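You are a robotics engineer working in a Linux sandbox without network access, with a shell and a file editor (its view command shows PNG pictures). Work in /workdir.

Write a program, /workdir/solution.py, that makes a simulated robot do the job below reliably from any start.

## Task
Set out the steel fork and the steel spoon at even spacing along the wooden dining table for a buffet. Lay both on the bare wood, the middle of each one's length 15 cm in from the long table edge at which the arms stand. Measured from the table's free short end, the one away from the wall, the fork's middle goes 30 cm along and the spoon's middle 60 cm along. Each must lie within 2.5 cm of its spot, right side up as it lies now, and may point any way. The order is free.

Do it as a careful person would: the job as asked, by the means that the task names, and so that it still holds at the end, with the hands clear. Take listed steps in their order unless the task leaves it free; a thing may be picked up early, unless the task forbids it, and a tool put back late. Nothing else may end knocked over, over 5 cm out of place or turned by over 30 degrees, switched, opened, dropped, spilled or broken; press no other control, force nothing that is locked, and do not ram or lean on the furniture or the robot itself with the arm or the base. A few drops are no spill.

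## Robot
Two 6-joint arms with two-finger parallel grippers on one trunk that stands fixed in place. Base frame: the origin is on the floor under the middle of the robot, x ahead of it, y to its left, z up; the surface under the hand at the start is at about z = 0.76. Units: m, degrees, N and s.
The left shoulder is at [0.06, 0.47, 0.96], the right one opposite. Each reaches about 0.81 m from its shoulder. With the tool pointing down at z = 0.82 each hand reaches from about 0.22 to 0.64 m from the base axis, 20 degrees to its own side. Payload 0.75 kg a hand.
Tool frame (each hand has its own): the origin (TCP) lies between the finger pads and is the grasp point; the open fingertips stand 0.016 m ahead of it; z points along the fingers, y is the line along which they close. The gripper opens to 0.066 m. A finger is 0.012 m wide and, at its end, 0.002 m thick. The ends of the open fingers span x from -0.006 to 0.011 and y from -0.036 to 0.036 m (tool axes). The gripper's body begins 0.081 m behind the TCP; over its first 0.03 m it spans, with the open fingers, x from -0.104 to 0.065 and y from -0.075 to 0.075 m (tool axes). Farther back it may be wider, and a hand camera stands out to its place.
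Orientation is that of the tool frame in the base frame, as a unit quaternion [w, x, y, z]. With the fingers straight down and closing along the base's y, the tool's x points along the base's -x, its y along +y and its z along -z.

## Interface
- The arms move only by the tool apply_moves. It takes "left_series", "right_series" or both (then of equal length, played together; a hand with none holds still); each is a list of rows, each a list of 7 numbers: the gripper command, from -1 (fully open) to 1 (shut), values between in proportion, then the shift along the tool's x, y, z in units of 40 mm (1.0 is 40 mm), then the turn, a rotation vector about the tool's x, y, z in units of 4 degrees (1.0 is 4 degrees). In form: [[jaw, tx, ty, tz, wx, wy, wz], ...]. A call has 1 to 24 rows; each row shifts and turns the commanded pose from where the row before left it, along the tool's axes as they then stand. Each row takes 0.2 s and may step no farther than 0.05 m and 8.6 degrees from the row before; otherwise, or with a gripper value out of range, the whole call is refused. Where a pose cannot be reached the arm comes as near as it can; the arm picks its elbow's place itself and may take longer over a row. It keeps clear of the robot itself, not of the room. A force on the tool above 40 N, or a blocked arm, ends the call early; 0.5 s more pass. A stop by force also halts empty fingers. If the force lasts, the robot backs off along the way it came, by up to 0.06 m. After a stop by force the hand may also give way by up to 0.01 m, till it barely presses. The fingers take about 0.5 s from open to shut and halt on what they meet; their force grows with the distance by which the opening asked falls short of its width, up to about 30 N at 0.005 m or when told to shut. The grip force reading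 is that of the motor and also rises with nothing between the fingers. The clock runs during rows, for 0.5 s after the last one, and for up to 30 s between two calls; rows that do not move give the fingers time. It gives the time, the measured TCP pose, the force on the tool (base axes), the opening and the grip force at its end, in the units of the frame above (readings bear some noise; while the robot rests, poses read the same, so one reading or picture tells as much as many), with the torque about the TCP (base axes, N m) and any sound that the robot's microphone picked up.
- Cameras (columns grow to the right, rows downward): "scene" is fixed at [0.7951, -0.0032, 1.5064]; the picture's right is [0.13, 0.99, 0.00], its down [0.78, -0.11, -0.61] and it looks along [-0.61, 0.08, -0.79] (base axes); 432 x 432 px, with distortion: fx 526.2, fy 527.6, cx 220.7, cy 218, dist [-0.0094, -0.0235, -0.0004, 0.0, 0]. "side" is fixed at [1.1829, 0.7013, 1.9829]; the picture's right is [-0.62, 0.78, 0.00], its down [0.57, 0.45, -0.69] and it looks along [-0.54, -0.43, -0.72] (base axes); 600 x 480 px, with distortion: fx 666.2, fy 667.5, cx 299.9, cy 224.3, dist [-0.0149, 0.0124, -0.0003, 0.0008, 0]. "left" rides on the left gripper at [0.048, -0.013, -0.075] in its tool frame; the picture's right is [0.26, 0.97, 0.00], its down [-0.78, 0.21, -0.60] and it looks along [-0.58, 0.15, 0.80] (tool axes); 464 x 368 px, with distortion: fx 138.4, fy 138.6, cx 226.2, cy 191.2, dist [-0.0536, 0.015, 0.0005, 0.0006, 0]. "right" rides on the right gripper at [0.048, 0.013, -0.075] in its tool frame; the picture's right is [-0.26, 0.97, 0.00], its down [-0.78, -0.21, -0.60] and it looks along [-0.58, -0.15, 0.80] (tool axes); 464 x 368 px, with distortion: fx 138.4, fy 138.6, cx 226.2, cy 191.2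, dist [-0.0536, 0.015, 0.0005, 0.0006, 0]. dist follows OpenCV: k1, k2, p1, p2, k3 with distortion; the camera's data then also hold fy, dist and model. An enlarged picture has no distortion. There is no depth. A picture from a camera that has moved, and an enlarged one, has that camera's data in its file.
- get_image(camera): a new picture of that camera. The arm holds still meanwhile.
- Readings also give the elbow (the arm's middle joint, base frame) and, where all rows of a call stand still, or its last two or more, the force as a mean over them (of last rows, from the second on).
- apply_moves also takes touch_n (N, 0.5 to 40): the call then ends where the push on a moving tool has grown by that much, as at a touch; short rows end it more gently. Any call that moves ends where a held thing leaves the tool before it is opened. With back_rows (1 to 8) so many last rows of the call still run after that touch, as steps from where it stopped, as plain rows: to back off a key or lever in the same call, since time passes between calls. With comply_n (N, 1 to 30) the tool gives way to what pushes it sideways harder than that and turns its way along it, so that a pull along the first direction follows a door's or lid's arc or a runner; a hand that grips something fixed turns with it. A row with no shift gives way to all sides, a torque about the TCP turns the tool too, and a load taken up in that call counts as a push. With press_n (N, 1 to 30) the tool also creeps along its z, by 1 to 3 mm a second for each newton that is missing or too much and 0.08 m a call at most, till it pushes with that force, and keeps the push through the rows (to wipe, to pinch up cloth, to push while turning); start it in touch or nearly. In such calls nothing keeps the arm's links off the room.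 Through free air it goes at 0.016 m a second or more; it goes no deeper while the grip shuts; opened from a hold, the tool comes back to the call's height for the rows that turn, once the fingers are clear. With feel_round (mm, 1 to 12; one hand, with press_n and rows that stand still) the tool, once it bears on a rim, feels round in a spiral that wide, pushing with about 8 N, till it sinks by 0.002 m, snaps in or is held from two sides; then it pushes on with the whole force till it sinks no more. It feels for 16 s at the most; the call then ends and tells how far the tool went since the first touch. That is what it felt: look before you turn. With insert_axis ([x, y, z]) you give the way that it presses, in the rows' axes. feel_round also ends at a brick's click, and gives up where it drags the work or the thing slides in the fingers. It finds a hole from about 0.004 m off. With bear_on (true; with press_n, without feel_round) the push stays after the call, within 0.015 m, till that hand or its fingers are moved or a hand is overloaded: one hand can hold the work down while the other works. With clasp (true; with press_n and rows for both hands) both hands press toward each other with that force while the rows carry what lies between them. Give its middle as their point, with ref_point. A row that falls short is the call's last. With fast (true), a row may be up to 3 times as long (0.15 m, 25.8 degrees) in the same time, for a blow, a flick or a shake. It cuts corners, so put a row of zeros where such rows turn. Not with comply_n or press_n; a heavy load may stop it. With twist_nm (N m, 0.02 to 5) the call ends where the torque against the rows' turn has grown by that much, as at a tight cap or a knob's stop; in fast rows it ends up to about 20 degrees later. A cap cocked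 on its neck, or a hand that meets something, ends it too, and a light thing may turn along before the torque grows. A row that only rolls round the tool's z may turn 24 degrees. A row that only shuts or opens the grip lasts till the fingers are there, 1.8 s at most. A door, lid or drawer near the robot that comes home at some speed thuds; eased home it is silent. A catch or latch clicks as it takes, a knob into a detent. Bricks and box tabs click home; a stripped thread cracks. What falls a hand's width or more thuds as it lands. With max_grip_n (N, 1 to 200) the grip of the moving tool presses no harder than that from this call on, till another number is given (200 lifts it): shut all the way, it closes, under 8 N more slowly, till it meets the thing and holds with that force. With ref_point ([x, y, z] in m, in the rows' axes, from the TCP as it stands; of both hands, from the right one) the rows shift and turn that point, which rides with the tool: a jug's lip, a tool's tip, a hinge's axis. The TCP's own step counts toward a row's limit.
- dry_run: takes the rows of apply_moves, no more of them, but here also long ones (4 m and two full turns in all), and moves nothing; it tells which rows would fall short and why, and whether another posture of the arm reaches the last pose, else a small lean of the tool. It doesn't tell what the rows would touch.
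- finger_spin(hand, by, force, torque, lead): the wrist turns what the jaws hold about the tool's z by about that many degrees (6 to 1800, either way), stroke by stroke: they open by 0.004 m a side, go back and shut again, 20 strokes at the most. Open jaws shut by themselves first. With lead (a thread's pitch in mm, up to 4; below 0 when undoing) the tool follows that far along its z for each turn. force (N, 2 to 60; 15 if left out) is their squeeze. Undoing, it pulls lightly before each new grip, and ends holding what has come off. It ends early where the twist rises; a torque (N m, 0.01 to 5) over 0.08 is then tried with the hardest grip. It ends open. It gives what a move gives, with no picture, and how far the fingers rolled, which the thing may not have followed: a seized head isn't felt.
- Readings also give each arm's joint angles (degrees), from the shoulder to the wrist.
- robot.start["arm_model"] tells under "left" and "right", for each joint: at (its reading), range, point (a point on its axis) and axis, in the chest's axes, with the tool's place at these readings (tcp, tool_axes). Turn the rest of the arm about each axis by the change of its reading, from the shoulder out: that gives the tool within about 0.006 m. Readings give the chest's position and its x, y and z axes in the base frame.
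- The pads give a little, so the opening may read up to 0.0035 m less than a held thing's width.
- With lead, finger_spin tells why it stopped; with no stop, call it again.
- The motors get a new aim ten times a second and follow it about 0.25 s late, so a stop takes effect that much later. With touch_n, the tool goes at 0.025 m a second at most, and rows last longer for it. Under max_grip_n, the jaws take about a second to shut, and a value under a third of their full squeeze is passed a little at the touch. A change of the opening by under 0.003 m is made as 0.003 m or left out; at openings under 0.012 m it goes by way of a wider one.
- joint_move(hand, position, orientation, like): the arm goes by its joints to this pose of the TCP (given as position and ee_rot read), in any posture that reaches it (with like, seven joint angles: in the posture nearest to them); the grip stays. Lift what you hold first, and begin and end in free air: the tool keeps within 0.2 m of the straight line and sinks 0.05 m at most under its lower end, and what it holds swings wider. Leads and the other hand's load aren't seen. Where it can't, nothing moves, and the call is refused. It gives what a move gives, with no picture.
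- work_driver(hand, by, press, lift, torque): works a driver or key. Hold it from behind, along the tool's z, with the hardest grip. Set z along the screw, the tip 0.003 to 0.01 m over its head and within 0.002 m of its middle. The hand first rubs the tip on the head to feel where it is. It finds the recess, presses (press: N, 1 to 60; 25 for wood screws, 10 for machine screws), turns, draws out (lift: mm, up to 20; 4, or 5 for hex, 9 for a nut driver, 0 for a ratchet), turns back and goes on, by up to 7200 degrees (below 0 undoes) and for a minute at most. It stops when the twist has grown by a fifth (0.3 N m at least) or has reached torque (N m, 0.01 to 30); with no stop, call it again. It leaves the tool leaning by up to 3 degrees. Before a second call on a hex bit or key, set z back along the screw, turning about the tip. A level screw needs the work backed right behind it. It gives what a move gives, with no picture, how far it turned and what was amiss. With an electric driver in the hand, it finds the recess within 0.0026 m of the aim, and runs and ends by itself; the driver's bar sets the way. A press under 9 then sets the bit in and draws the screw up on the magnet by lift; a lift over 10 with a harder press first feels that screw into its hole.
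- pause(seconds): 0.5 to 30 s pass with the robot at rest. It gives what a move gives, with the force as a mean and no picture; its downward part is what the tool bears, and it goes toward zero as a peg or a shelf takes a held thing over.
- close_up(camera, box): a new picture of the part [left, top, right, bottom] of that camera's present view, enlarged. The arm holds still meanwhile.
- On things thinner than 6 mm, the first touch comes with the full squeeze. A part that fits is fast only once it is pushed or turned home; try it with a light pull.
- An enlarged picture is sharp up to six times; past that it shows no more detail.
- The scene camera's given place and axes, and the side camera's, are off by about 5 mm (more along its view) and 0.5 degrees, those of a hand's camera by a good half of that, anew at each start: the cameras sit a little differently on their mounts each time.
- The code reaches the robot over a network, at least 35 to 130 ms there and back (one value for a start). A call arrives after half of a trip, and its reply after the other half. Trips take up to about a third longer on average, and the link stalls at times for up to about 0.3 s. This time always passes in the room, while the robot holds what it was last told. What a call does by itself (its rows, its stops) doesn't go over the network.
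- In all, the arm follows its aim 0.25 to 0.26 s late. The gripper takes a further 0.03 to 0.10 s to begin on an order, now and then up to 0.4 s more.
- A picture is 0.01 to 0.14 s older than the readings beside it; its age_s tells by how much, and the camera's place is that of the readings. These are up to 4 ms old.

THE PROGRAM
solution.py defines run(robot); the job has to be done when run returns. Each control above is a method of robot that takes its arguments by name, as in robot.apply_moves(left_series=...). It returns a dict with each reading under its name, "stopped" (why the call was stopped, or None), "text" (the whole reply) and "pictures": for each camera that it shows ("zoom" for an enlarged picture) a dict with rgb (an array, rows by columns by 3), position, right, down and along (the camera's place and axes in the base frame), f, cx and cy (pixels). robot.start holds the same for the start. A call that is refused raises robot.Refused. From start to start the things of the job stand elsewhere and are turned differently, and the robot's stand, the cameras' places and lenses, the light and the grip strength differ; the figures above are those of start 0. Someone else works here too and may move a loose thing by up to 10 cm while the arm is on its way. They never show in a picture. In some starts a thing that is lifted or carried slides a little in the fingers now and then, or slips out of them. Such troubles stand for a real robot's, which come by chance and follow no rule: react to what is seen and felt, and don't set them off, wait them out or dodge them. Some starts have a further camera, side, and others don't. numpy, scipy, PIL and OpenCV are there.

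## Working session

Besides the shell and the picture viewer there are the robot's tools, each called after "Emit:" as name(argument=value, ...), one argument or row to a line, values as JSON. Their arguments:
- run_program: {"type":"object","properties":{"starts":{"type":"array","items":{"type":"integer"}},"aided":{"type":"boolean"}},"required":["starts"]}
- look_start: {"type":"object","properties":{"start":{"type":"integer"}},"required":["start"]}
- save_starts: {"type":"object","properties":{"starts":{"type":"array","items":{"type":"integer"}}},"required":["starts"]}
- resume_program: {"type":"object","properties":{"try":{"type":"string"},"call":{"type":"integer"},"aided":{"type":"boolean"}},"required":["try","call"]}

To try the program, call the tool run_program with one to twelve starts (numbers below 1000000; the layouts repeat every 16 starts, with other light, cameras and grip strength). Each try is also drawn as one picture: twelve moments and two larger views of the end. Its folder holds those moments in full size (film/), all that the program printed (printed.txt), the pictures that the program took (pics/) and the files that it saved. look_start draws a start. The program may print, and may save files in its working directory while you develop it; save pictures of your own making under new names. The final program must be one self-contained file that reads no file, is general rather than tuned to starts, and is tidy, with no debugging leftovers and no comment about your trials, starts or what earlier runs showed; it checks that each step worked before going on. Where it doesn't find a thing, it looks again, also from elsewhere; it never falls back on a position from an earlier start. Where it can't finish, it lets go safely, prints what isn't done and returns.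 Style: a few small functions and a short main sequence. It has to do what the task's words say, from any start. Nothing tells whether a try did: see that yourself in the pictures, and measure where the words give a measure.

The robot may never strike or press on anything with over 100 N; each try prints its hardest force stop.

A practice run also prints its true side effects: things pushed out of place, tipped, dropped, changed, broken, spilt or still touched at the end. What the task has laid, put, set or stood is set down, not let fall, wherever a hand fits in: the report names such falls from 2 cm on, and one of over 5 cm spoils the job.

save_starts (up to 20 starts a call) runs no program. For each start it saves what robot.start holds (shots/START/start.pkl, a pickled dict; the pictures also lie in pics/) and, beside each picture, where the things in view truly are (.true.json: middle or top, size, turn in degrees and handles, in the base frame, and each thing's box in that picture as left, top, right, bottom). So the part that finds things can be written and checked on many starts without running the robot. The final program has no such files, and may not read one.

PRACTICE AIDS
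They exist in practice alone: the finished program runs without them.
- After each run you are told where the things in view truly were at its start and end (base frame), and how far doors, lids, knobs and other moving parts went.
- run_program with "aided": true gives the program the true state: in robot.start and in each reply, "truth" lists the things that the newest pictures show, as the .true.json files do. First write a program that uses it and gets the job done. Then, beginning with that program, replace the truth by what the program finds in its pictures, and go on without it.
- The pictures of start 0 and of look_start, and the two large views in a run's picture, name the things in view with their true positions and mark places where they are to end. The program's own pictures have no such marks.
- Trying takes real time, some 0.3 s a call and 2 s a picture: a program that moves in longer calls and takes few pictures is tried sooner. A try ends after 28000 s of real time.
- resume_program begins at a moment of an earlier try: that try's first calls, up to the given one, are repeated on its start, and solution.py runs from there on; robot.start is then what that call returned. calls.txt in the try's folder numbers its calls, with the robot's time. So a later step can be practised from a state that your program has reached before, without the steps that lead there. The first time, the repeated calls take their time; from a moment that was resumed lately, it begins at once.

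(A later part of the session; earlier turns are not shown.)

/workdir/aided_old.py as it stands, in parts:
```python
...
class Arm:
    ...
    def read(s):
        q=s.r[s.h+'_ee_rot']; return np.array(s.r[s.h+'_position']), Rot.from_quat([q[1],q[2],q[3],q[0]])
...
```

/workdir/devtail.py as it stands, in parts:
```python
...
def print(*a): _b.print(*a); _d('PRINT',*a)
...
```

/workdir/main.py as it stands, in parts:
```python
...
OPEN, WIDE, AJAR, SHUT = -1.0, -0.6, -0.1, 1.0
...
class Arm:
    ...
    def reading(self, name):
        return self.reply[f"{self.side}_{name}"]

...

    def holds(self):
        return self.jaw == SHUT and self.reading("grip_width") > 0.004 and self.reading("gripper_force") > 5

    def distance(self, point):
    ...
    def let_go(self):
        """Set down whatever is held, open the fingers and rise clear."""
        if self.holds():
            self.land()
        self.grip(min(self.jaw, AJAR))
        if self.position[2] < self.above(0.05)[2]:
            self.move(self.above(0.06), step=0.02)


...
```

Emit:
run_program(
  starts=[400,401,402,403,404,405,406,407,408,409,410,411],
)

```text
start 400: the program ran to its end; ended at 90 s after 116 calls; force stops 0; side effects: none; picture: runs/028_start400/film.png
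truly, at the start (base frame, m): fork middle [0.485, 0.207, 0.762], turned -90.0 degrees; dining table top [0.7, -0.2, 0.76], turned -90.0 degrees; spoon middle [0.361, -0.038, 0.764], turned 0.0 degrees; coaster middle [0.72, -0.2, 0.763], turned -90.0 degrees; place mat middle [0.43, -0.48, 0.764], turned -90.0 degrees
truly, at the end (base frame, m): fork middle [0.405, 0.168, 0.762], turned -89.0 degrees; spoon middle [0.397, -0.129, 0.764], turned -1.0 degrees; place mat middle [0.43, -0.48, 0.764], turned -90.0 degrees
The fork and the spoon lie on their spots.

start 401: the program ran to its end; ended at 102 s after 121 calls; force stops 0; side effects: none; picture: runs/028_start401/film.png
truly, at the start (base frame, m): fork middle [0.514, 0.186, 0.762], turned -90.0 degrees; dining table top [0.7, -0.2, 0.76], turned -90.0 degrees; spoon middle [0.371, -0.028, 0.764], turned 0.0 degrees; coaster middle [0.72, -0.2, 0.763], turned -90.0 degrees; place mat middle [0.43, -0.48, 0.764], turned -90.0 degrees
truly, at the end (base frame, m): fork middle [0.398, 0.172, 0.762], turned -90.0 degrees; dining table top [0.7, -0.2, 0.76], turned -90.0 degrees; spoon middle [0.4, -0.129, 0.764], turned -1.0 degrees; place mat middle [0.43, -0.48, 0.764], turned -90.0 degrees
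The fork and the spoon lie on their spots.

start 402: the program ran to its end; ended at 161 s after 200 calls; force stops 0; side effects: none; picture: runs/028_start402/film.png
truly, at the start (base frame, m): fork middle [0.478, 0.099, 0.762], turned -90.0 degrees; dining table top [0.65, -0.25, 0.76], turned -90.0 degrees; spoon middle [0.467, -0.041, 0.764], turned 0.0 degrees; coaster middle [0.67, -0.25, 0.763], turned -90.0 degrees; place mat middle [0.38, -0.53, 0.764], turned -90.0 degrees
truly, at the end (base frame, m): fork middle [0.357, 0.117, 0.762], turned -90.0 degrees; dining table top [0.65, -0.25, 0.76], turned -90.0 degrees; spoon middle [0.351, -0.176, 0.764], turned 1.0 degrees; place mat middle [0.38, -0.53, 0.764], turned -90.0 degrees
Looking again: the spoon slipped as it was carried.
Looking again: the spoon slipped as it was lifted.
The fork and the spoon lie on their spots.

start 403: the program ran to its end; ended at 94 s after 120 calls; force stops 0; side effects: none; picture: runs/028_start403/film.png
truly, at the start (base frame, m): fork middle [0.504, 0.168, 0.762], turned -90.0 degrees; dining table top [0.65, -0.25, 0.76], turned -90.0 degrees; spoon middle [0.443, -0.056, 0.764], turned 0.0 degrees
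truly, at the end (base frame, m): fork middle [0.353, 0.119, 0.762], turned -89.0 degrees; dining table top [0.65, -0.25, 0.76], turned -90.0 degrees; spoon middle [0.354, -0.178, 0.764], turned -1.0 degrees; place mat middle [0.38, -0.53, 0.764], turned -90.0 degrees
The fork and the spoon lie on their spots.

start 404: the program ran to its end; ended at 96 s after 121 calls; force stops 0; side effects: none; picture: runs/028_start404/film.png
truly, at the start (base frame, m): fork middle [0.469, 0.179, 0.762], turned -90.0 degrees; dining table top [0.65, -0.25, 0.76], turned -90.0 degrees; spoon middle [0.421, -0.07, 0.764], turned 0.0 degrees; coaster middle [0.67, -0.25, 0.763], turned -90.0 degrees
truly, at the end (base frame, m): fork middle [0.35, 0.118, 0.762], turned -90.0 degrees; dining table top [0.65, -0.25, 0.76], turned -90.0 degrees; spoon middle [0.347, -0.175, 0.764], turned -2.0 degrees; place mat middle [0.38, -0.53, 0.764], turned -90.0 degrees
The fork and the spoon lie on their spots.

start 405: the program ran to its end; ended at 198 s after 235 calls; force stops 0; side effects: none; picture: runs/028_start405/film.png
truly, at the start (base frame, m): fork middle [0.597, 0.806, 0.762], turned -45.0 degrees; dining table top [0.919, 0.636, 0.76], turned -45.0 degrees; spoon middle [0.549, 0.604, 0.764], turned 45.0 degrees
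truly, at the end (base frame, m): fork middle [0.444, 0.688, 0.762], turned -42.0 degrees; dining table top [0.919, 0.636, 0.76], turned -45.0 degrees; spoon middle [0.654, 0.476, 0.764], turned 58.0 degrees; radiator valve knob middle [0.556, -0.606, 0.88], turned to 0.0 degrees (shut 0.0, open 240.0)
truly, parts that move: radiator valve knob turns from 0 (shut) to 240 (open) degrees: 0 at the start, 0 to 0 on the way, 0 at the end
Looking again: the spoon slipped as it was carried.
Looking again: the spoon slipped as it was carried.
The fork and the spoon lie on their spots.

start 406: the program ran to its end; ended at 158 s after 190 calls; force stops 0; side effects: none; picture: runs/028_start406/film.png
truly, at the start (base frame, m): fork middle [0.504, 0.159, 0.762], turned -90.0 degrees; dining table top [0.65, -0.25, 0.76], turned -90.0 degrees; spoon middle [0.423, -0.101, 0.764], turned 0.0 degrees; coaster middle [0.67, -0.25, 0.763], turned -90.0 degrees; place mat middle [0.38, -0.53, 0.764], turned -90.0 degrees
truly, at the end (base frame, m): fork middle [0.359, 0.122, 0.762], turned -90.0 degrees; dining table top [0.65, -0.25, 0.76], turned -90.0 degrees; spoon middle [0.353, -0.173, 0.764], turned 2.0 degrees; place mat middle [0.38, -0.53, 0.764], turned -90.0 degrees
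Looking again: the spoon slipped as it was lifted.
Looking again: the spoon slipped as it was carried.
The fork and the spoon lie on their spots.

start 407: the program ran to its end; ended at 211 s after 243 calls; force stops 0; side effects: none; picture: runs/028_start407/film.png
truly, at the start (base frame, m): fork middle [0.507, 0.19, 0.762], turned -90.0 degrees; dining table top [0.65, -0.25, 0.76], turned -90.0 degrees; spoon middle [0.454, -0.033, 0.764], turned 0.0 degrees
truly, at the end (base frame, m): fork middle [0.359, 0.119, 0.762], turned -89.0 degrees; dining table top [0.65, -0.25, 0.76], turned -90.0 degrees; spoon middle [0.354, -0.175, 0.764], turned -3.0 degrees; place mat middle [0.38, -0.53, 0.764], turned -90.0 degrees
Looking again: the spoon slipped as it was lifted.
Looking again: the spoon slipped as it was lifted.
Looking again: the spoon slipped as it was carried.
The fork and the spoon lie on their spots.

start 408: the program ran to its end; ended at 94 s after 124 calls; force stops 0; side effects: none; picture: runs/028_start408/film.png
truly, at the start (base frame, m): fork middle [0.443, 0.162, 0.762], turned -90.0 degrees; dining table top [0.65, -0.25, 0.76], turned -90.0 degrees; spoon middle [0.311, -0.102, 0.764], turned 0.0 degrees; coaster middle [0.67, -0.25, 0.763], turned -90.0 degrees
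truly, at the end (base frame, m): fork middle [0.355, 0.121, 0.762], turned -90.0 degrees; spoon middle [0.351, -0.178, 0.764], turned 0.0 degrees; place mat middle [0.38, -0.53, 0.764], turned -90.0 degrees
The fork and the spoon lie on their spots.

start 409: the program ran to its end; ended at 96 s after 125 calls; force stops 0; side effects: none; picture: runs/028_start409/film.png
truly, at the start (base frame, m): fork middle [0.492, 0.051, 0.762], turned -90.0 degrees; dining table top [0.7, -0.2, 0.76], turned -90.0 degrees; spoon middle [0.34, 0.013, 0.764], turned 0.0 degrees; place mat middle [0.43, -0.48, 0.764], turned -90.0 degrees
truly, at the end (base frame, m): fork middle [0.406, 0.166, 0.762], turned -88.0 degrees; dining table top [0.7, -0.2, 0.76], turned -90.0 degrees; spoon middle [0.399, -0.129, 0.764], turned 0.0 degrees; place mat middle [0.43, -0.48, 0.764], turned -90.0 degrees
The fork and the spoon lie on their spots.

start 410: the program ran to its end; ended at 96 s after 117 calls; force stops 0; side effects: none; picture: runs/028_start410/film.png
truly, at the start (base frame, m): fork middle [0.418, 0.215, 0.762], turned -90.0 degrees; dining table top [0.65, -0.25, 0.76], turned -90.0 degrees; spoon middle [0.305, -0.049, 0.764], turned 0.0 degrees; coaster middle [0.67, -0.25, 0.763], turned -90.0 degrees
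truly, at the end (base frame, m): fork middle [0.352, 0.122, 0.762], turned -90.0 degrees; dining table top [0.65, -0.25, 0.76], turned -90.0 degrees; spoon middle [0.353, -0.175, 0.764], turned -1.0 degrees; place mat middle [0.38, -0.53, 0.764], turned -90.0 degrees
The fork and the spoon lie on their spots.

start 411: the program ran to its end; ended at 94 s after 120 calls; force stops 0; side effects: none; picture: runs/028_start411/film.png
truly, at the start (base frame, m): fork middle [0.531, 0.226, 0.762], turned -90.0 degrees; dining table top [0.65, -0.25, 0.76], turned -90.0 degrees; spoon middle [0.439, -0.019, 0.764], turned 0.0 degrees
truly, at the end (base frame, m): fork middle [0.353, 0.119, 0.762], turned -89.0 degrees; dining table top [0.65, -0.25, 0.76], turned -90.0 degrees; spoon middle [0.352, -0.171, 0.764], turned 1.0 degrees; place mat middle [0.38, -0.53, 0.764], turned -90.0 degrees
The fork and the spoon lie on their spots.
```

```bash
cd /workdir && cmp main.py solution.py && echo same && ls runs/028_start407 runs/028_start407/film && cat runs/028_start407/printed.txt && grep -c . runs/028_start407/calls.txt && sed -n 1,6p runs/028_start407/calls.txt | cut -c1-220
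```

```text
same
runs/028_start407:
calls.txt
film
film.png
pics
printed.txt
solution.py

runs/028_start407/film:
00_0s.png
01_22s.png
02_34s.png
03_51s.png
04_62s.png
05_78s.png
06_100s.png
07_118s.png
08_146s.png
09_173s.png
10_197s.png
11_211s.png
Looking again: the spoon slipped as it was lifted.
Looking again: the spoon slipped as it was lifted.
Looking again: the spoon slipped as it was carried.
The fork and the spoon lie on their spots.
243
1 2.2 s apply_moves
2 4.6 s apply_moves
3 4.7 s get_image
4 4.7 s close_up
5 4.8 s close_up
6 4.9 s close_up
```

View /workdir/runs/028_start407/film.png

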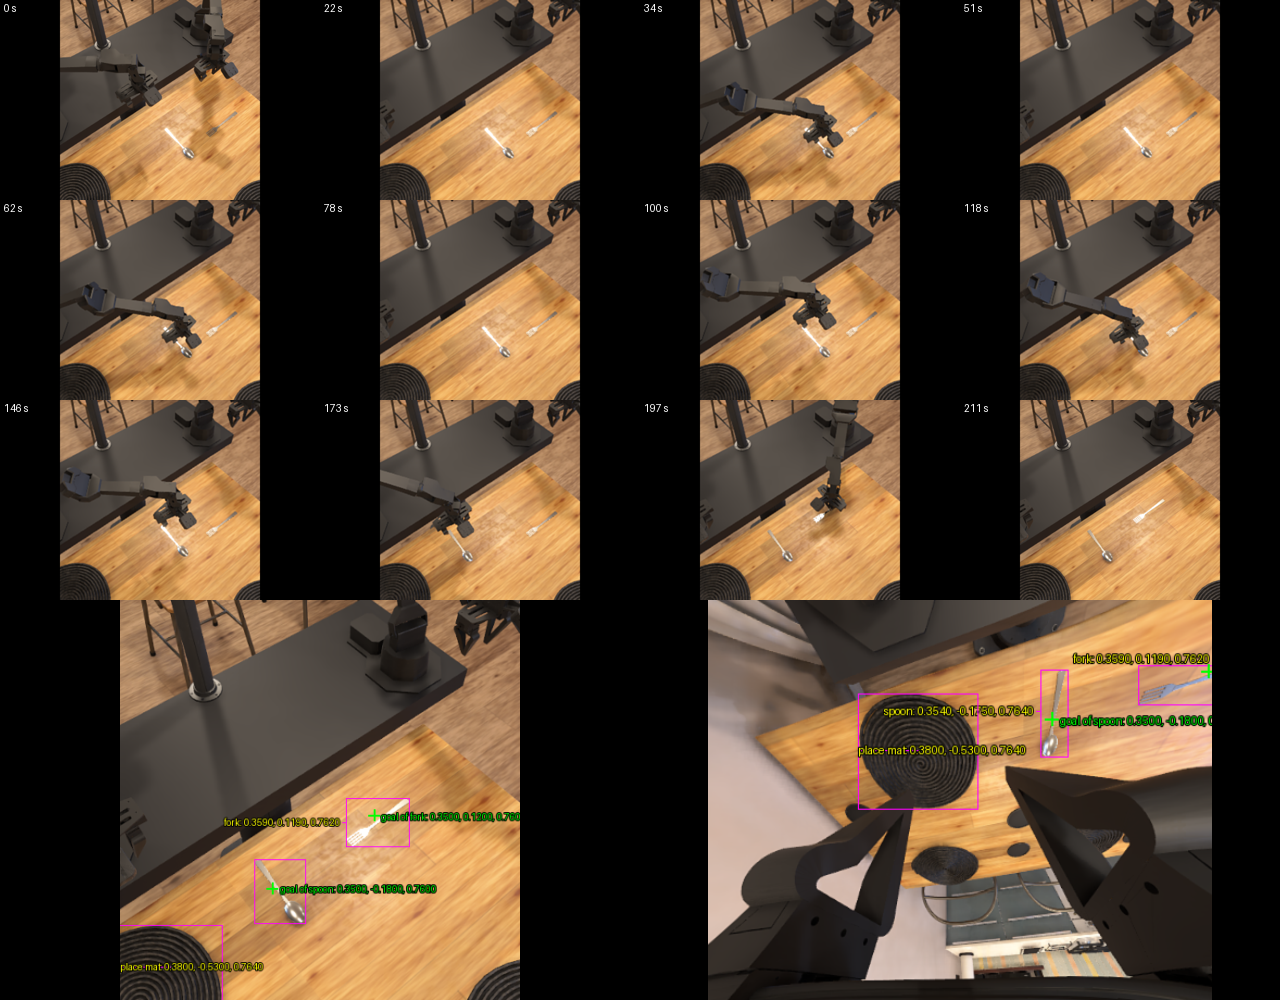

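```bash
cd /workdir && cat main.py devtail.py > solution.py && python -c "import solution"
```

```text
(no output)
```

Emit:
run_program(
  starts=[407,402,406,405],
)

```text
start 407: the program ran to its end; ended at 236 s after 268 calls; force stops 0; side effects: none; picture: runs/029_start407/film.png
truly, at the start (base frame, m): fork middle [0.507, 0.19, 0.762], turned -90.0 degrees; dining table top [0.65, -0.25, 0.76], turned -90.0 degrees; spoon middle [0.454, -0.033, 0.764], turned 0.0 degrees
truly, at the end (base frame, m): fork middle [0.357, 0.121, 0.762], turned -85.0 degrees; dining table top [0.65, -0.25, 0.76], turned -90.0 degrees; spoon middle [0.354, -0.174, 0.764], turned 2.0 degrees; place mat middle [0.38, -0.53, 0.764], turned -90.0 degrees
Looking again: the spoon slipped as it was carried.
Looking again: the fork slipped as it was carried.
Looking again: the fork slipped as it was carried.
Looking again: the fork slipped as it was lifted.
The fork and the spoon lie on their spots.

start 402: the program ran to its end; ended at 163 s after 199 calls; force stops 0; side effects: none; picture: runs/029_start402/film.png
truly, at the start (base frame, m): fork middle [0.478, 0.099, 0.762], turned -90.0 degrees; dining table top [0.65, -0.25, 0.76], turned -90.0 degrees; spoon middle [0.467, -0.041, 0.764], turned 0.0 degrees; coaster middle [0.67, -0.25, 0.763], turned -90.0 degrees; place mat middle [0.38, -0.53, 0.764], turned -90.0 degrees
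truly, at the end (base frame, m): fork middle [0.353, 0.119, 0.762], turned -90.0 degrees; dining table top [0.65, -0.25, 0.76], turned -90.0 degrees; spoon middle [0.35, -0.177, 0.764], turned 0.0 degrees; place mat middle [0.38, -0.53, 0.764], turned -90.0 degrees
Looking again: the fork slipped as it was lifted.
Looking again: the fork slipped as it was lifted.
The fork and the spoon lie on their spots.

start 406: the program ran to its end; ended at 166 s after 197 calls; force stops 0; side effects: none; picture: runs/029_start406/film.png
truly, at the start (base frame, m): fork middle [0.504, 0.159, 0.762], turned -90.0 degrees; dining table top [0.65, -0.25, 0.76], turned -90.0 degrees; spoon middle [0.423, -0.101, 0.764], turned 0.0 degrees; coaster middle [0.67, -0.25, 0.763], turned -90.0 degrees; place mat middle [0.38, -0.53, 0.764], turned -90.0 degrees
truly, at the end (base frame, m): fork middle [0.355, 0.123, 0.762], turned -86.0 degrees; dining table top [0.65, -0.25, 0.76], turned -90.0 degrees; spoon middle [0.351, -0.172, 0.764], turned 0.0 degrees; place mat middle [0.38, -0.53, 0.764], turned -90.0 degrees
Looking again: the fork slipped as it was carried.
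Looking again: the fork slipped as it was carried.
The fork and the spoon lie on their spots.

start 405: the program ran to its end; ended at 211 s after 245 calls; force stops 0; side effects: none; picture: runs/029_start405/film.png
truly, at the start (base frame, m): fork middle [0.597, 0.806, 0.762], turned -45.0 degrees; dining table top [0.919, 0.636, 0.76], turned -45.0 degrees; spoon middle [0.549, 0.604, 0.764], turned 45.0 degrees
truly, at the end (base frame, m): fork middle [0.442, 0.688, 0.762], turned -38.0 degrees; dining table top [0.919, 0.636, 0.76], turned -45.0 degrees; spoon middle [0.656, 0.476, 0.764], turned 45.0 degrees; radiator valve knob middle [0.556, -0.606, 0.88], turned to 0.0 degrees (shut 0.0, open 240.0)
truly, parts that move: radiator valve knob turns from 0 (shut) to 240 (open) degrees: 0 at the start, 0 to 0 on the way, 0 at the end
Looking again: the fork slipped as it was carried.
Looking again: the fork slipped as it was lifted.
Looking again: the fork slipped as it was carried.
The fork and the spoon lie on their spots.
```

```bash
cd /workdir && cp main.py solution.py && for n in 407 405; do echo == $n; grep -B5 PRINT runs/029_start$n/dbg.txt | grep -v -E "^(find_items|align)" | cut -c1-190 | head -42; done
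```

```text
== 407
    right t 38.6 [ 0.46  -0.032  0.777] err [ 1.  3. 12.] lean 5 F [-12.7, -14.9, 8.2] w 0.0363 0.6 
    right t 39.4 [ 0.46  -0.033  0.776] err [0. 3. 1.] lean 5 F [2.5, 3.8, 0.7] w 0.0356 0.1 
    right t 40.4 [ 0.461 -0.036  0.776] err [ 1. -1.  1.] lean 4 F [-18.1, -20.2, 0.8] w 0.013 22.0 
    right t 41.5 [ 0.456 -0.041  0.791] err [ -4.  -5. -24.] lean 3 F [-0.5, -1.1, -7.9] w 0.013 22.5 
    right t 43.6 [ 0.407 -0.107  0.796] err [0. 0. 0.] lean 3 F [2.6, 2.6, 0.7] w 0.0 17.0 FAIL stopped in row 5 (right hand): the held thing left the tool; the commanded pose is now the
PRINT Looking again: the spoon slipped as it was carried.
--
    left t 99.7 [0.51  0.192 0.775] err [2. 1. 9.] lean 0 F [-3.5, 2.9, 11.9] w 0.0349 0.1 
    left t 100.5 [0.51  0.192 0.775] err [2. 1. 1.] lean 0 F [-5.8, 4.8, 5.3] w 0.0354 0.0 
    left t 101.5 [0.509 0.192 0.775] err [2. 1. 1.] lean 0 F [-8.8, 5.9, 3.4] w 0.0134 22.2 
    left t 102.6 [0.503 0.196 0.79 ] err [ -5.   6. -23.] lean 3 F [0.6, 0.7, -10.0] w 0.0134 21.7 
    left t 105.2 [0.391 0.143 0.787] err [0. 0. 0.] lean 2 F [5.2, -4.3, 0.6] w 0.0 17.2 FAIL stopped in row 7 (left hand): the held thing left the tool; the commanded pose is now the 
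PRINT Looking again: the fork slipped as it was carried.
--
    left t 128.5 [0.439 0.165 0.775] err [ 1. -1. 12.] lean 1 F [-6.5, 5.9, 12.4] w 0.0367 1.7 
    left t 129.3 [0.438 0.166 0.775] err [ 0. -1.  1.] lean 0 F [-6.9, 5.8, 0.7] w 0.036 0.1 
    left t 130.2 [0.438 0.166 0.775] err [ 0. -0.  1.] lean 0 F [-6.8, 6.4, 0.4] w 0.0134 22.3 
    left t 131.4 [0.433 0.17  0.797] err [ -5.   4. -16.] lean 2 F [0.5, 0.0, -8.2] w 0.0134 21.9 
    left t 133.5 [0.362 0.129 0.791] err [0. 0. 0.] lean 1 F [3.4, -3.6, 0.4] w 0.0 17.1 FAIL stopped in row 5 (left hand): the held thing left the tool; the commanded pose is now the 
PRINT Looking again: the fork slipped as it was carried.
--
    left t 171.9 [0.401 0.151 0.775] err [ 1. -1.  9.] lean 1 F [-5.3, 5.4, 9.6] w 0.0356 0.1 
    left t 172.7 [0.402 0.151 0.775] err [ 1. -1. 12.] lean 1 F [-8.1, 8.2, 14.3] w 0.0351 0.1 
    left t 173.5 [0.4   0.152 0.775] err [ 0. -1.  1.] lean 0 F [-4.6, 5.8, -0.5] w 0.036 0.0 
    left t 174.5 [0.4   0.152 0.775] err [ 0. -0.  1.] lean 0 F [-6.3, 5.7, -0.4] w 0.0134 21.7 
    left t 176.4 [0.396 0.156 0.8  ] err [0. 0. 0.] lean 2 F [4.5, -2.4, 1.7] w 0.0 17.0 FAIL stopped in row 3 (left hand): the held thing left the tool; the commanded pose is now the 
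PRINT Looking again: the fork slipped as it was lifted.
--
    left t 234.3 [0.301 0.419 1.094] err [ 1. -1. -6.] lean 3 F [2.8, -0.8, -6.7] w 0.0659 0.0 
    right t 235.1 [ 0.301 -0.42   1.099] err [ 1.  0. -1.] lean 2 F [2.1, -0.2, 0.3] w 0.0659 0.0 
PRINT The fork and the spoon lie on their spots.
== 405
    left t 101.5 [0.533 0.739 0.777] err [ 2. -0.  8.] lean 0 F [-4.2, -2.4, 10.8] w 0.0349 0.1 
    left t 102.2 [0.533 0.739 0.777] err [ 1. -1.  1.] lean 1 F [-10.0, -4.5, 6.4] w 0.0356 0.0 
    left t 103.2 [0.533 0.739 0.777] err [ 2. -0.  1.] lean 1 F [10.1, 5.2, 4.4] w 0.0131 33.0 
    left t 104.4 [0.526 0.735 0.796] err [ -6.  -5. -22.] lean 3 F [-3.5, -2.3, -7.5] w 0.0131 32.8 
    left t 106.8 [0.441 0.684 0.795] err [0. 0. 0.] lean 2 F [-9.1, -4.9, -0.7] w 0.0 25.8 FAIL stopped in row 6 (left hand): the held thing left the tool; the commanded pose is now the 
PRINT Looking again: the fork slipped as it was carried.
--
    left t 129.7 [0.475 0.706 0.777] err [2. 2. 9.] lean 1 F [-1.8, -0.7, 10.1] w 0.0364 1.7 
    left t 130.5 [0.475 0.707 0.777] err [ 3.  2. 11.] lean 1 F [-1.2, -0.9, 13.8] w 0.0367 2.3 
    left t 131.2 [0.475 0.706 0.777] err [2. 1. 1.] lean 1 F [-0.9, 0.3, 1.3] w 0.0356 0.0 
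    left t 132.2 [0.474 0.705 0.777] err [2. 1. 1.] lean 1 F [4.0, 1.4, 2.1] w 0.0131 33.1 
    left t 134.1 [0.467 0.702 0.804] err [0. 0. 0.] lean 2 F [6.0, 2.0, 1.7] w 0.0 26.1 FAIL stopped in row 3 (left hand): the held thing left the tool; the commanded pose is now the 
PRINT Looking again: the fork slipped as it was lifted.
--
    left t 173.2 [0.465 0.701 0.777] err [ 2.  2. 11.] lean 1 F [-4.4, -1.8, 14.3] w 0.0365 1.6 
    left t 174.0 [0.465 0.701 0.777] err [1. 1. 1.] lean 1 F [-2.5, -1.8, 1.9] w 0.0356 0.3 
    left t 175.3 [0.464 0.7   0.777] err [-0.  0.  1.] lean 0 F [-4.9, -2.6, 1.2] w 0.0131 33.4 
    left t 176.5 [0.458 0.697 0.804] err [ -6.  -2. -15.] lean 2 F [-4.0, -1.3, -8.7] w 0.0131 33.1 
    left t 177.5 [0.441 0.686 0.796] err [-2.  0. -9.] lean 1 F [14.2, 9.7, -6.5] w 0.0144 0.0 
PRINT Looking again: the fork slipped as it was carried.
--
    left t 209.6 [0.3   0.421 1.094] err [-0.  1. -6.] lean 2 F [-0.5, 0.0, -9.6] w 0.0661 0.1 
    right t 210.3 [ 0.299 -0.42   1.101] err [-1.  0.  1.] lean 0 F [-0.7, -0.2, 0.5] w 0.0661 0.1 
PRINT The fork and the spoon lie on their spots.
```

```bash
cd /workdir && python - <<'EOF'
import glob,re,collections
by=collections.defaultdict(list)
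for f in sorted(glob.glob('runs/0[12]*/printed.txt')):
    n=int(f.split('start')[1].split('/')[0]); by[n].append(open(f).read().count('slipped'))
print({n:v for n,v in by.items() if len(v)>1})
EOF
```

```text
{85: [0, 0, 1, 0, 0, 0], 50: [0, 1], 54: [2, 0, 1], 56: [1, 0, 1, 1], 57: [0, 0, 0, 0, 0], 58: [0, 0, 0], 61: [0, 0], 260: [0, 0], 62: [0, 0], 303: [0, 0], 304: [0, 0, 0, 0], 305: [0, 1, 0], 306: [0, 0, 0, 0], 307: [0, 1], 309: [0, 0, 4, 0, 1], 312: [1, 0, 2], 313: [1, 4], 314: [0, 0], 316: [0, 0], 12: [0, 0], 14: [0, 2, 1], 402: [2, 2], 405: [2, 3], 406: [2, 2], 407: [3, 4]}
```

```bash
cd /workdir && python - <<'EOF'
s=open('main.py').read()
old='''    def holds(self):
        return self.jaw == SHUT and self.reading("grip_width") > 0.004 and self.reading("gripper_force") > 5
'''
new='''    def may_hold(self):
        return self.jaw == SHUT and self.reading("grip_width") > 0.004

    def holds(self):
        return self.may_hold() and self.reading("gripper_force") > 5
'''
assert old in s; s=s.replace(old,new)
old='''        """Set down whatever is held, open the fingers and rise clear."""
        if self.holds():
'''
new='''        """Set down whatever may be held, open the fingers and rise clear."""
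        if self.may_hold():
'''
assert old in s; s=s.replace(old,new)
open('main.py','w').write(s)
EOF
cp main.py main_v7.py && cp main.py solution.py && python -c "import solution" && awk 'length>120' solution.py
```

```text
(no output)
```

Emit:
run_program(
  starts=[412,413,414,415,416,417,418,419,420,421,422,423],
)

```text
start 412: the program ran to its end; ended at 123 s after 156 calls; force stops 0; side effects: none; picture: runs/030_start412/film.png
truly, at the start (base frame, m): fork middle [0.414, 0.251, 0.762], turned -90.0 degrees; dining table top [0.7, -0.2, 0.76], turned -90.0 degrees; spoon middle [0.328, -0.005, 0.764], turned 0.0 degrees
truly, at the end (base frame, m): fork middle [0.407, 0.169, 0.762], turned -90.0 degrees; spoon middle [0.399, -0.125, 0.764], turned 1.0 degrees; place mat middle [0.43, -0.48, 0.764], turned -90.0 degrees
Looking again: the fork slipped as it was lifted.
The fork and the spoon lie on their spots.

start 413: the program ran to its end; ended at 91 s after 119 calls; force stops 0; side effects: none; picture: runs/030_start413/film.png
truly, at the start (base frame, m): fork middle [0.481, 0.151, 0.762], turned -90.0 degrees; dining table top [0.7, -0.25, 0.76], turned -90.0 degrees; spoon middle [0.335, -0.049, 0.764], turned 0.0 degrees; coaster middle [0.72, -0.25, 0.763], turned -90.0 degrees; place mat middle [0.43, -0.53, 0.764], turned -90.0 degrees
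truly, at the end (base frame, m): fork middle [0.402, 0.121, 0.762], turned -90.0 degrees; dining table top [0.7, -0.25, 0.76], turned -90.0 degrees; spoon middle [0.399, -0.179, 0.764], turned -1.0 degrees; place mat middle [0.43, -0.53, 0.764], turned -90.0 degrees
The fork and the spoon lie on their spots.

start 414: the program ran to its end; ended at 96 s after 121 calls; force stops 0; side effects: none; picture: runs/030_start414/film.png
truly, at the start (base frame, m): fork middle [0.483, 0.143, 0.762], turned -90.0 degrees; dining table top [0.7, -0.25, 0.76], turned -90.0 degrees; spoon middle [0.396, -0.006, 0.764], turned 0.0 degrees; coaster middle [0.72, -0.25, 0.763], turned -90.0 degrees; place mat middle [0.43, -0.53, 0.764], turned -90.0 degrees
truly, at the end (base frame, m): fork middle [0.401, 0.12, 0.762], turned -90.0 degrees; dining table top [0.7, -0.25, 0.76], turned -90.0 degrees; spoon middle [0.402, -0.179, 0.764], turned -1.0 degrees; place mat middle [0.43, -0.53, 0.764], turned -90.0 degrees
The fork and the spoon lie on their spots.

start 415: the program ran to its end; ended at 103 s after 119 calls; force stops 0; side effects: none; picture: runs/030_start415/film.png
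truly, at the start (base frame, m): fork middle [0.483, 0.112, 0.762], turned -90.0 degrees; dining table top [0.65, -0.25, 0.76], turned -90.0 degrees; spoon middle [0.41, -0.019, 0.764], turned 0.0 degrees; coaster middle [0.67, -0.25, 0.763], turned -90.0 degrees; place mat middle [0.38, -0.53, 0.764], turned -90.0 degrees
truly, at the end (base frame, m): fork middle [0.357, 0.12, 0.762], turned -92.0 degrees; dining table top [0.65, -0.25, 0.76], turned -90.0 degrees; spoon middle [0.353, -0.177, 0.764], turned -1.0 degrees; place mat middle [0.38, -0.53, 0.764], turned -90.0 degrees
The fork and the spoon lie on their spots.

start 416: the program ran to its end; ended at 100 s after 127 calls; force stops 0; side effects: none; picture: runs/030_start416/film.png
truly, at the start (base frame, m): fork middle [0.485, 0.207, 0.762], turned -90.0 degrees; dining table top [0.7, -0.2, 0.76], turned -90.0 degrees; spoon middle [0.361, -0.038, 0.764], turned 0.0 degrees; coaster middle [0.72, -0.2, 0.763], turned -90.0 degrees; place mat middle [0.43, -0.48, 0.764], turned -90.0 degrees
truly, at the end (base frame, m): fork middle [0.405, 0.167, 0.762], turned -89.0 degrees; spoon middle [0.401, -0.132, 0.764], turned -1.0 degrees; place mat middle [0.43, -0.48, 0.764], turned -90.0 degrees
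The fork and the spoon lie on their spots.

start 417: the program ran to its end; ended at 109 s after 122 calls; force stops 0; side effects: none; picture: runs/030_start417/film.png
truly, at the start (base frame, m): fork middle [0.514, 0.186, 0.762], turned -90.0 degrees; dining table top [0.7, -0.2, 0.76], turned -90.0 degrees; spoon middle [0.371, -0.028, 0.764], turned 0.0 degrees
truly, at the end (base frame, m): fork middle [0.403, 0.171, 0.762], turned -91.0 degrees; dining table top [0.7, -0.2, 0.76], turned -90.0 degrees; spoon middle [0.4, -0.126, 0.764], turned -1.0 degrees; place mat middle [0.43, -0.48, 0.764], turned -90.0 degrees
The fork and the spoon lie on their spots.

start 418: the program ran to its end; ended at 126 s after 156 calls; force stops 0; side effects: none; picture: runs/030_start418/film.png
truly, at the start (base frame, m): fork middle [0.478, 0.099, 0.762], turned -90.0 degrees; dining table top [0.65, -0.25, 0.76], turned -90.0 degrees; spoon middle [0.467, -0.041, 0.764], turned 0.0 degrees; coaster middle [0.67, -0.25, 0.763], turned -90.0 degrees; place mat middle [0.38, -0.53, 0.764], turned -90.0 degrees
truly, at the end (base frame, m): fork middle [0.357, 0.118, 0.762], turned -91.0 degrees; dining table top [0.65, -0.25, 0.76], turned -90.0 degrees; spoon middle [0.35, -0.173, 0.764], turned -1.0 degrees; place mat middle [0.38, -0.53, 0.764], turned -90.0 degrees
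Looking again: the spoon slipped as it was lifted.
The fork and the spoon lie on their spots.

start 419: the program ran to its end; ended at 97 s after 117 calls; force stops 0; side effects: none; picture: runs/030_start419/film.png
truly, at the start (base frame, m): fork middle [0.504, 0.168, 0.762], turned -90.0 degrees; dining table top [0.65, -0.25, 0.76], turned -90.0 degrees; spoon middle [0.443, -0.056, 0.764], turned 0.0 degrees; coaster middle [0.67, -0.25, 0.763], turned -90.0 degrees
truly, at the end (base frame, m): fork middle [0.355, 0.118, 0.762], turned -89.0 degrees; dining table top [0.65, -0.25, 0.76], turned -90.0 degrees; spoon middle [0.353, -0.174, 0.764], turned -1.0 degrees; place mat middle [0.38, -0.53, 0.764], turned -90.0 degrees
The fork and the spoon lie on their spots.

start 420: the program ran to its end; ended at 98 s after 122 calls; force stops 0; side effects: none; picture: runs/030_start420/film.png
truly, at the start (base frame, m): fork middle [0.469, 0.179, 0.762], turned -90.0 degrees; dining table top [0.65, -0.25, 0.76], turned -90.0 degrees; spoon middle [0.421, -0.07, 0.764], turned 0.0 degrees; coaster middle [0.67, -0.25, 0.763], turned -90.0 degrees
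truly, at the end (base frame, m): fork middle [0.353, 0.119, 0.762], turned -90.0 degrees; dining table top [0.65, -0.25, 0.76], turned -90.0 degrees; spoon middle [0.35, -0.176, 0.764], turned -2.0 degrees; place mat middle [0.38, -0.53, 0.764], turned -90.0 degrees
The fork and the spoon lie on their spots.

start 421: the program ran to its end; ended at 121 s after 142 calls; force stops 0; side effects: none; picture: runs/030_start421/film.png
truly, at the start (base frame, m): fork middle [0.597, 0.806, 0.762], turned -45.0 degrees; dining table top [0.919, 0.636, 0.76], turned -45.0 degrees; spoon middle [0.549, 0.604, 0.764], turned 45.0 degrees
truly, at the end (base frame, m): fork middle [0.451, 0.689, 0.762], turned -43.0 degrees; dining table top [0.919, 0.636, 0.76], turned -45.0 degrees; spoon middle [0.66, 0.474, 0.764], turned 44.0 degrees; radiator valve knob middle [0.556, -0.606, 0.88], turned to 0.0 degrees (shut 0.0, open 240.0)
truly, parts that move: radiator valve knob turns from 0 (shut) to 240 (open) degrees: 0 at the start, 0 to 0 on the way, 0 at the end
The fork and the spoon lie on their spots.

start 422: the program ran to its end; ended at 98 s after 115 calls; force stops 0; side effects: none; picture: runs/030_start422/film.png
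truly, at the start (base frame, m): fork middle [0.504, 0.159, 0.762], turned -90.0 degrees; dining table top [0.65, -0.25, 0.76], turned -90.0 degrees; spoon middle [0.423, -0.101, 0.764], turned 0.0 degrees; coaster middle [0.67, -0.25, 0.763], turned -90.0 degrees
truly, at the end (base frame, m): fork middle [0.356, 0.122, 0.762], turned -90.0 degrees; dining table top [0.65, -0.25, 0.76], turned -90.0 degrees; spoon middle [0.354, -0.176, 0.764], turned 0.0 degrees; place mat middle [0.38, -0.53, 0.764], turned -90.0 degrees
The fork and the spoon lie on their spots.

start 423: the program ran to its end; ended at 166 s after 198 calls; force stops 0; side effects: none; picture: runs/030_start423/film.png
truly, at the start (base frame, m): fork middle [0.507, 0.19, 0.762], turned -90.0 degrees; dining table top [0.65, -0.25, 0.76], turned -90.0 degrees; spoon middle [0.454, -0.033, 0.764], turned 0.0 degrees; coaster middle [0.67, -0.25, 0.763], turned -90.0 degrees; place mat middle [0.38, -0.53, 0.764], turned -90.0 degrees
truly, at the end (base frame, m): fork middle [0.357, 0.119, 0.762], turned -85.0 degrees; dining table top [0.65, -0.25, 0.76], turned -90.0 degrees; spoon middle [0.352, -0.179, 0.764], turned 0.0 degrees; place mat middle [0.38, -0.53, 0.764], turned -90.0 degrees
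Looking again: the fork slipped as it was carried.
Looking again: the fork slipped as it was lifted.
The fork and the spoon lie on their spots.
```

Emit:
run_program(
  starts=[424,425,426,427,428,429,430,431,432,433,434,437],
)

```text
start 424: the program ran to its end; ended at 100 s after 124 calls; force stops 0; side effects: none; picture: runs/031_start424/film.png
truly, at the start (base frame, m): fork middle [0.443, 0.162, 0.762], turned -90.0 degrees; dining table top [0.65, -0.25, 0.76], turned -90.0 degrees; spoon middle [0.311, -0.102, 0.764], turned 0.0 degrees; coaster middle [0.67, -0.25, 0.763], turned -90.0 degrees; place mat middle [0.38, -0.53, 0.764], turned -90.0 degrees
truly, at the end (base frame, m): fork middle [0.358, 0.12, 0.762], turned -90.0 degrees; dining table top [0.65, -0.25, 0.76], turned -90.0 degrees; spoon middle [0.35, -0.18, 0.764], turned 0.0 degrees; place mat middle [0.38, -0.53, 0.764], turned -90.0 degrees
The fork and the spoon lie on their spots.

start 425: the program ran to its end; ended at 100 s after 124 calls; force stops 0; side effects: none; picture: runs/031_start425/film.png
truly, at the start (base frame, m): fork middle [0.492, 0.051, 0.762], turned -90.0 degrees; dining table top [0.7, -0.2, 0.76], turned -90.0 degrees; spoon middle [0.34, 0.013, 0.764], turned 0.0 degrees; place mat middle [0.43, -0.48, 0.764], turned -90.0 degrees; coaster middle [0.72, -0.2, 0.763], turned -90.0 degrees
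truly, at the end (base frame, m): fork middle [0.409, 0.166, 0.762], turned -87.0 degrees; dining table top [0.7, -0.2, 0.76], turned -90.0 degrees; spoon middle [0.4, -0.13, 0.764], turned 0.0 degrees; place mat middle [0.43, -0.48, 0.764], turned -90.0 degrees
The fork and the spoon lie on their spots.

start 426: the program ran to its end; ended at 91 s after 119 calls; force stops 0; side effects: none; picture: runs/031_start426/film.png
truly, at the start (base frame, m): fork middle [0.418, 0.215, 0.762], turned -90.0 degrees; dining table top [0.65, -0.25, 0.76], turned -90.0 degrees; spoon middle [0.305, -0.049, 0.764], turned 0.0 degrees; coaster middle [0.67, -0.25, 0.763], turned -90.0 degrees
truly, at the end (base frame, m): fork middle [0.359, 0.117, 0.762], turned -90.0 degrees; dining table top [0.65, -0.25, 0.76], turned -90.0 degrees; spoon middle [0.352, -0.177, 0.764], turned -1.0 degrees; place mat middle [0.38, -0.53, 0.764], turned -90.0 degrees
The fork and the spoon lie on their spots.

start 427: the program ran to its end; ended at 94 s after 118 calls; force stops 0; side effects: none; picture: runs/031_start427/film.png
truly, at the start (base frame, m): fork middle [0.531, 0.226, 0.762], turned -90.0 degrees; dining table top [0.65, -0.25, 0.76], turned -90.0 degrees; spoon middle [0.439, -0.019, 0.764], turned 0.0 degrees; coaster middle [0.67, -0.25, 0.763], turned -90.0 degrees
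truly, at the end (base frame, m): fork middle [0.352, 0.119, 0.762], turned -89.0 degrees; dining table top [0.65, -0.25, 0.76], turned -90.0 degrees; spoon middle [0.351, -0.176, 0.764], turned 1.0 degrees; place mat middle [0.38, -0.53, 0.764], turned -90.0 degrees
The fork and the spoon lie on their spots.

start 428: the program ran to its end; ended at 123 s after 152 calls; force stops 0; side effects: none; picture: runs/031_start428/film.png
truly, at the start (base frame, m): fork middle [0.414, 0.251, 0.762], turned -90.0 degrees; dining table top [0.7, -0.2, 0.76], turned -90.0 degrees; spoon middle [0.328, -0.005, 0.764], turned 0.0 degrees; place mat middle [0.43, -0.48, 0.764], turned -90.0 degrees
truly, at the end (base frame, m): fork middle [0.403, 0.172, 0.762], turned -90.0 degrees; dining table top [0.7, -0.2, 0.76], turned -90.0 degrees; spoon middle [0.4, -0.126, 0.764], turned 8.0 degrees; place mat middle [0.43, -0.48, 0.764], turned -90.0 degrees
Looking again: the spoon slipped as it was carried.
The fork and the spoon lie on their spots.

start 429: the program ran to its end; ended at 94 s after 122 calls; force stops 0; side effects: none; picture: runs/031_start429/film.png
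truly, at the start (base frame, m): fork middle [0.481, 0.151, 0.762], turned -90.0 degrees; dining table top [0.7, -0.25, 0.76], turned -90.0 degrees; spoon middle [0.335, -0.049, 0.764], turned 0.0 degrees; coaster middle [0.72, -0.25, 0.763], turned -90.0 degrees; place mat middle [0.43, -0.53, 0.764], turned -90.0 degrees
truly, at the end (base frame, m): fork middle [0.4, 0.121, 0.762], turned -90.0 degrees; dining table top [0.7, -0.25, 0.76], turned -90.0 degrees; spoon middle [0.399, -0.175, 0.764], turned -1.0 degrees; place mat middle [0.43, -0.53, 0.764], turned -90.0 degrees
The fork and the spoon lie on their spots.

start 430: the program ran to its end; ended at 104 s after 120 calls; force stops 0; side effects: none; picture: runs/031_start430/film.png
truly, at the start (base frame, m): fork middle [0.483, 0.143, 0.762], turned -90.0 degrees; dining table top [0.7, -0.25, 0.76], turned -90.0 degrees; spoon middle [0.396, -0.006, 0.764], turned 0.0 degrees
truly, at the end (base frame, m): fork middle [0.407, 0.119, 0.762], turned -90.0 degrees; dining table top [0.7, -0.25, 0.76], turned -90.0 degrees; spoon middle [0.402, -0.175, 0.764], turned -1.0 degrees; place mat middle [0.43, -0.53, 0.764], turned -90.0 degrees
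The fork and the spoon lie on their spots.

start 431: the program ran to its end; ended at 93 s after 117 calls; force stops 0; side effects: none; picture: runs/031_start431/film.png
truly, at the start (base frame, m): fork middle [0.483, 0.112, 0.762], turned -90.0 degrees; dining table top [0.65, -0.25, 0.76], turned -90.0 degrees; spoon middle [0.41, -0.019, 0.764], turned 0.0 degrees
truly, at the end (base frame, m): fork middle [0.35, 0.124, 0.762], turned -91.0 degrees; dining table top [0.65, -0.25, 0.76], turned -90.0 degrees; spoon middle [0.35, -0.173, 0.764], turned -2.0 degrees; place mat middle [0.38, -0.53, 0.764], turned -90.0 degrees
The fork and the spoon lie on their spots.

start 432: the program ran to its end; ended at 103 s after 124 calls; force stops 0; side effects: none; picture: runs/031_start432/film.png
truly, at the start (base frame, m): fork middle [0.485, 0.207, 0.762], turned -90.0 degrees; dining table top [0.7, -0.2, 0.76], turned -90.0 degrees; spoon middle [0.361, -0.038, 0.764], turned 0.0 degrees; place mat middle [0.43, -0.48, 0.764], turned -90.0 degrees; coaster middle [0.72, -0.2, 0.763], turned -90.0 degrees
truly, at the end (base frame, m): fork middle [0.405, 0.171, 0.762], turned -89.0 degrees; spoon middle [0.402, -0.126, 0.764], turned 0.0 degrees; place mat middle [0.43, -0.48, 0.764], turned -90.0 degrees
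The fork and the spoon lie on their spots.

start 433: the program ran to its end; ended at 90 s after 116 calls; force stops 0; side effects: none; picture: runs/031_start433/film.png
truly, at the start (base frame, m): fork middle [0.514, 0.186, 0.762], turned -90.0 degrees; dining table top [0.7, -0.2, 0.76], turned -90.0 degrees; spoon middle [0.371, -0.028, 0.764], turned 0.0 degrees
truly, at the end (base frame, m): fork middle [0.401, 0.168, 0.762], turned -90.0 degrees; spoon middle [0.402, -0.13, 0.764], turned -1.0 degrees; place mat middle [0.43, -0.48, 0.764], turned -90.0 degrees
The fork and the spoon lie on their spots.

start 434: the program ran to its end; ended at 101 s after 120 calls; force stops 0; side effects: none; picture: runs/031_start434/film.png
truly, at the start (base frame, m): fork middle [0.478, 0.099, 0.762], turned -90.0 degrees; dining table top [0.65, -0.25, 0.76], turned -90.0 degrees; spoon middle [0.467, -0.041, 0.764], turned 0.0 degrees; coaster middle [0.67, -0.25, 0.763], turned -90.0 degrees; place mat middle [0.38, -0.53, 0.764], turned -90.0 degrees
truly, at the end (base frame, m): fork middle [0.352, 0.121, 0.762], turned -91.0 degrees; dining table top [0.65, -0.25, 0.76], turned -90.0 degrees; spoon middle [0.351, -0.177, 0.764], turned -1.0 degrees; place mat middle [0.38, -0.53, 0.764], turned -90.0 degrees
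The fork and the spoon lie on their spots.

start 437: the program ran to its end; ended at 113 s after 137 calls; force stops 0; side effects: none; picture: runs/031_start437/film.png
truly, at the start (base frame, m): fork middle [0.596, 0.806, 0.762], turned -45.0 degrees; dining table top [0.919, 0.637, 0.76], turned -45.0 degrees; spoon middle [0.548, 0.604, 0.764], turned 45.0 degrees
truly, at the end (base frame, m): fork middle [0.444, 0.689, 0.762], turned -43.0 degrees; spoon middle [0.656, 0.474, 0.764], turned 45.0 degrees; radiator valve knob middle [0.557, -0.606, 0.88], turned to 0.0 degrees (shut 0.0, open 240.0)
truly, parts that move: radiator valve knob turns from 0 (shut) to 240 (open) degrees: 0 at the start, 0 to 0 on the way, 0 at the end
The fork and the spoon lie on their spots.
```

```bash
cd /workdir && ls runs/030_start423/pics | head -50 | tr '\n' ' '; echo; ls runs/030_start423/pics | wc -l
```

```text
000_left.json 000_left.png 000_right.json 000_right.png 000_scene.json 000_scene.png 000_side.json 000_side.png 003_scene.json 003_scene.png 004_zoom.json 004_zoom.png 005_zoom.json 005_zoom.png 006_zoom.json 006_zoom.png 007_zoom.json 007_zoom.png 008_side.json 008_side.png 009_zoom.json 009_zoom.png 010_zoom.json 010_zoom.png 011_zoom.json 011_zoom.png 012_zoom.json 012_zoom.png 013_left.json 013_left.png 014_right.json 014_right.png 016_left.json 016_left.png 017_zoom.json 017_zoom.png 018_zoom.json 018_zoom.png 020_left.json 020_left.png 021_zoom.json 021_zoom.png 022_zoom.json 022_zoom.png 026_right.json 026_right.png 027_zoom.json 027_zoom.png 028_zoom.json 028_zoom.png 
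208
```

```bash
cd /workdir && cat > t39.py <<'EOF'
import glob,json,os,numpy as np
from PIL import Image, ImageDraw
rows=[]
for run in ('030_start412','030_start418','030_start423','031_start428'):
    js=sorted(glob.glob(f'runs/{run}/pics/*.json'),key=lambda f:int(os.path.basename(f).split('_')[0]))
    close=[]
    for a,b in zip(js,js[1:]):
        if a.endswith(('left.json','right.json')) and b.endswith('zoom.json'):
            d=json.load(open(a)); z=d['position'][2]
            if 0.97<z<1.06: close.append((a.split('_')[-1][:-5],b[:-4]+'png'))
    tiles=[]
    for side in ('left','right'):
        c=[p for s,p in close if s==side]
        for tag,p in (('first',c[0]),('last',c[-1])) if c else ():
            im=Image.open(p).convert('RGB'); im=im.resize((380,int(380*im.height/im.width))); ImageDraw.Draw(im).text((4,4),f'{run} {side} {tag}',fill=(255,255,255)); tiles.append(im)
    rows.append(tiles)
h=rows[0][0].height
M=Image.new('RGB',(380*4,h*len(rows)))
for i,r in enumerate(rows):
    for j,t in enumerate(r): M.paste(t,(380*j,h*i))
M.save('updown.png'); print(M.size)
EOF
python t39.py; cmp main.py solution.py && cmp solution.py runs/031_start437/solution.py && echo final-is-tested-version
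python - <<'EOF'
import numpy as np
G={'A':((.4,.17),(.4,-.13)),'B':((.4,.12),(.4,-.18)),'C':((.35,.12),(.35,-.18)),'D':((.4455,.6855),(.6576,.4734))}
R="""A .407 .169 .399 -.125;B .402 .121 .399 -.179;B .401 .12 .402 -.179;C .357 .12 .353 -.177;A .405 .167 .401 -.132;A .403 .171 .4 -.126;C .357 .118 .35 -.173;C .355 .118 .353 -.174;C .353 .119 .35 -.176;D .451 .689 .66 .474;C .356 .122 .354 -.176;C .357 .119 .352 -.179;C .358 .12 .35 -.18;A .409 .166 .4 -.13;C .359 .117 .352 -.177;C .352 .119 .351 -.176;A .403 .172 .4 -.126;B .4 .121 .399 -.175;B .407 .119 .402 -.175;C .35 .124 .35 -.173;A .405 .171 .402 -.126;A .401 .168 .402 -.13;C .352 .121 .351 -.177;D .444 .689 .656 .474""".split(';')
E=np.array([np.linalg.norm(np.array(r.split()[1:],float).reshape(2,2)-G[r[0]],axis=1) for r in R])*1000
print(len(E),'max mm',E.max(0).round(1),'mean',E.mean(0).round(1))
EOF
grep -c slipped runs/03[01]_*/printed.txt | grep -v ':0'
```

```text
(1520, 1224)
final-is-tested-version
24 max mm [9.8 7. ] mean [5.  3.7]
runs/030_start412/printed.txt:1
runs/030_start418/printed.txt:1
runs/030_start423/printed.txt:2
runs/031_start428/printed.txt:1
```

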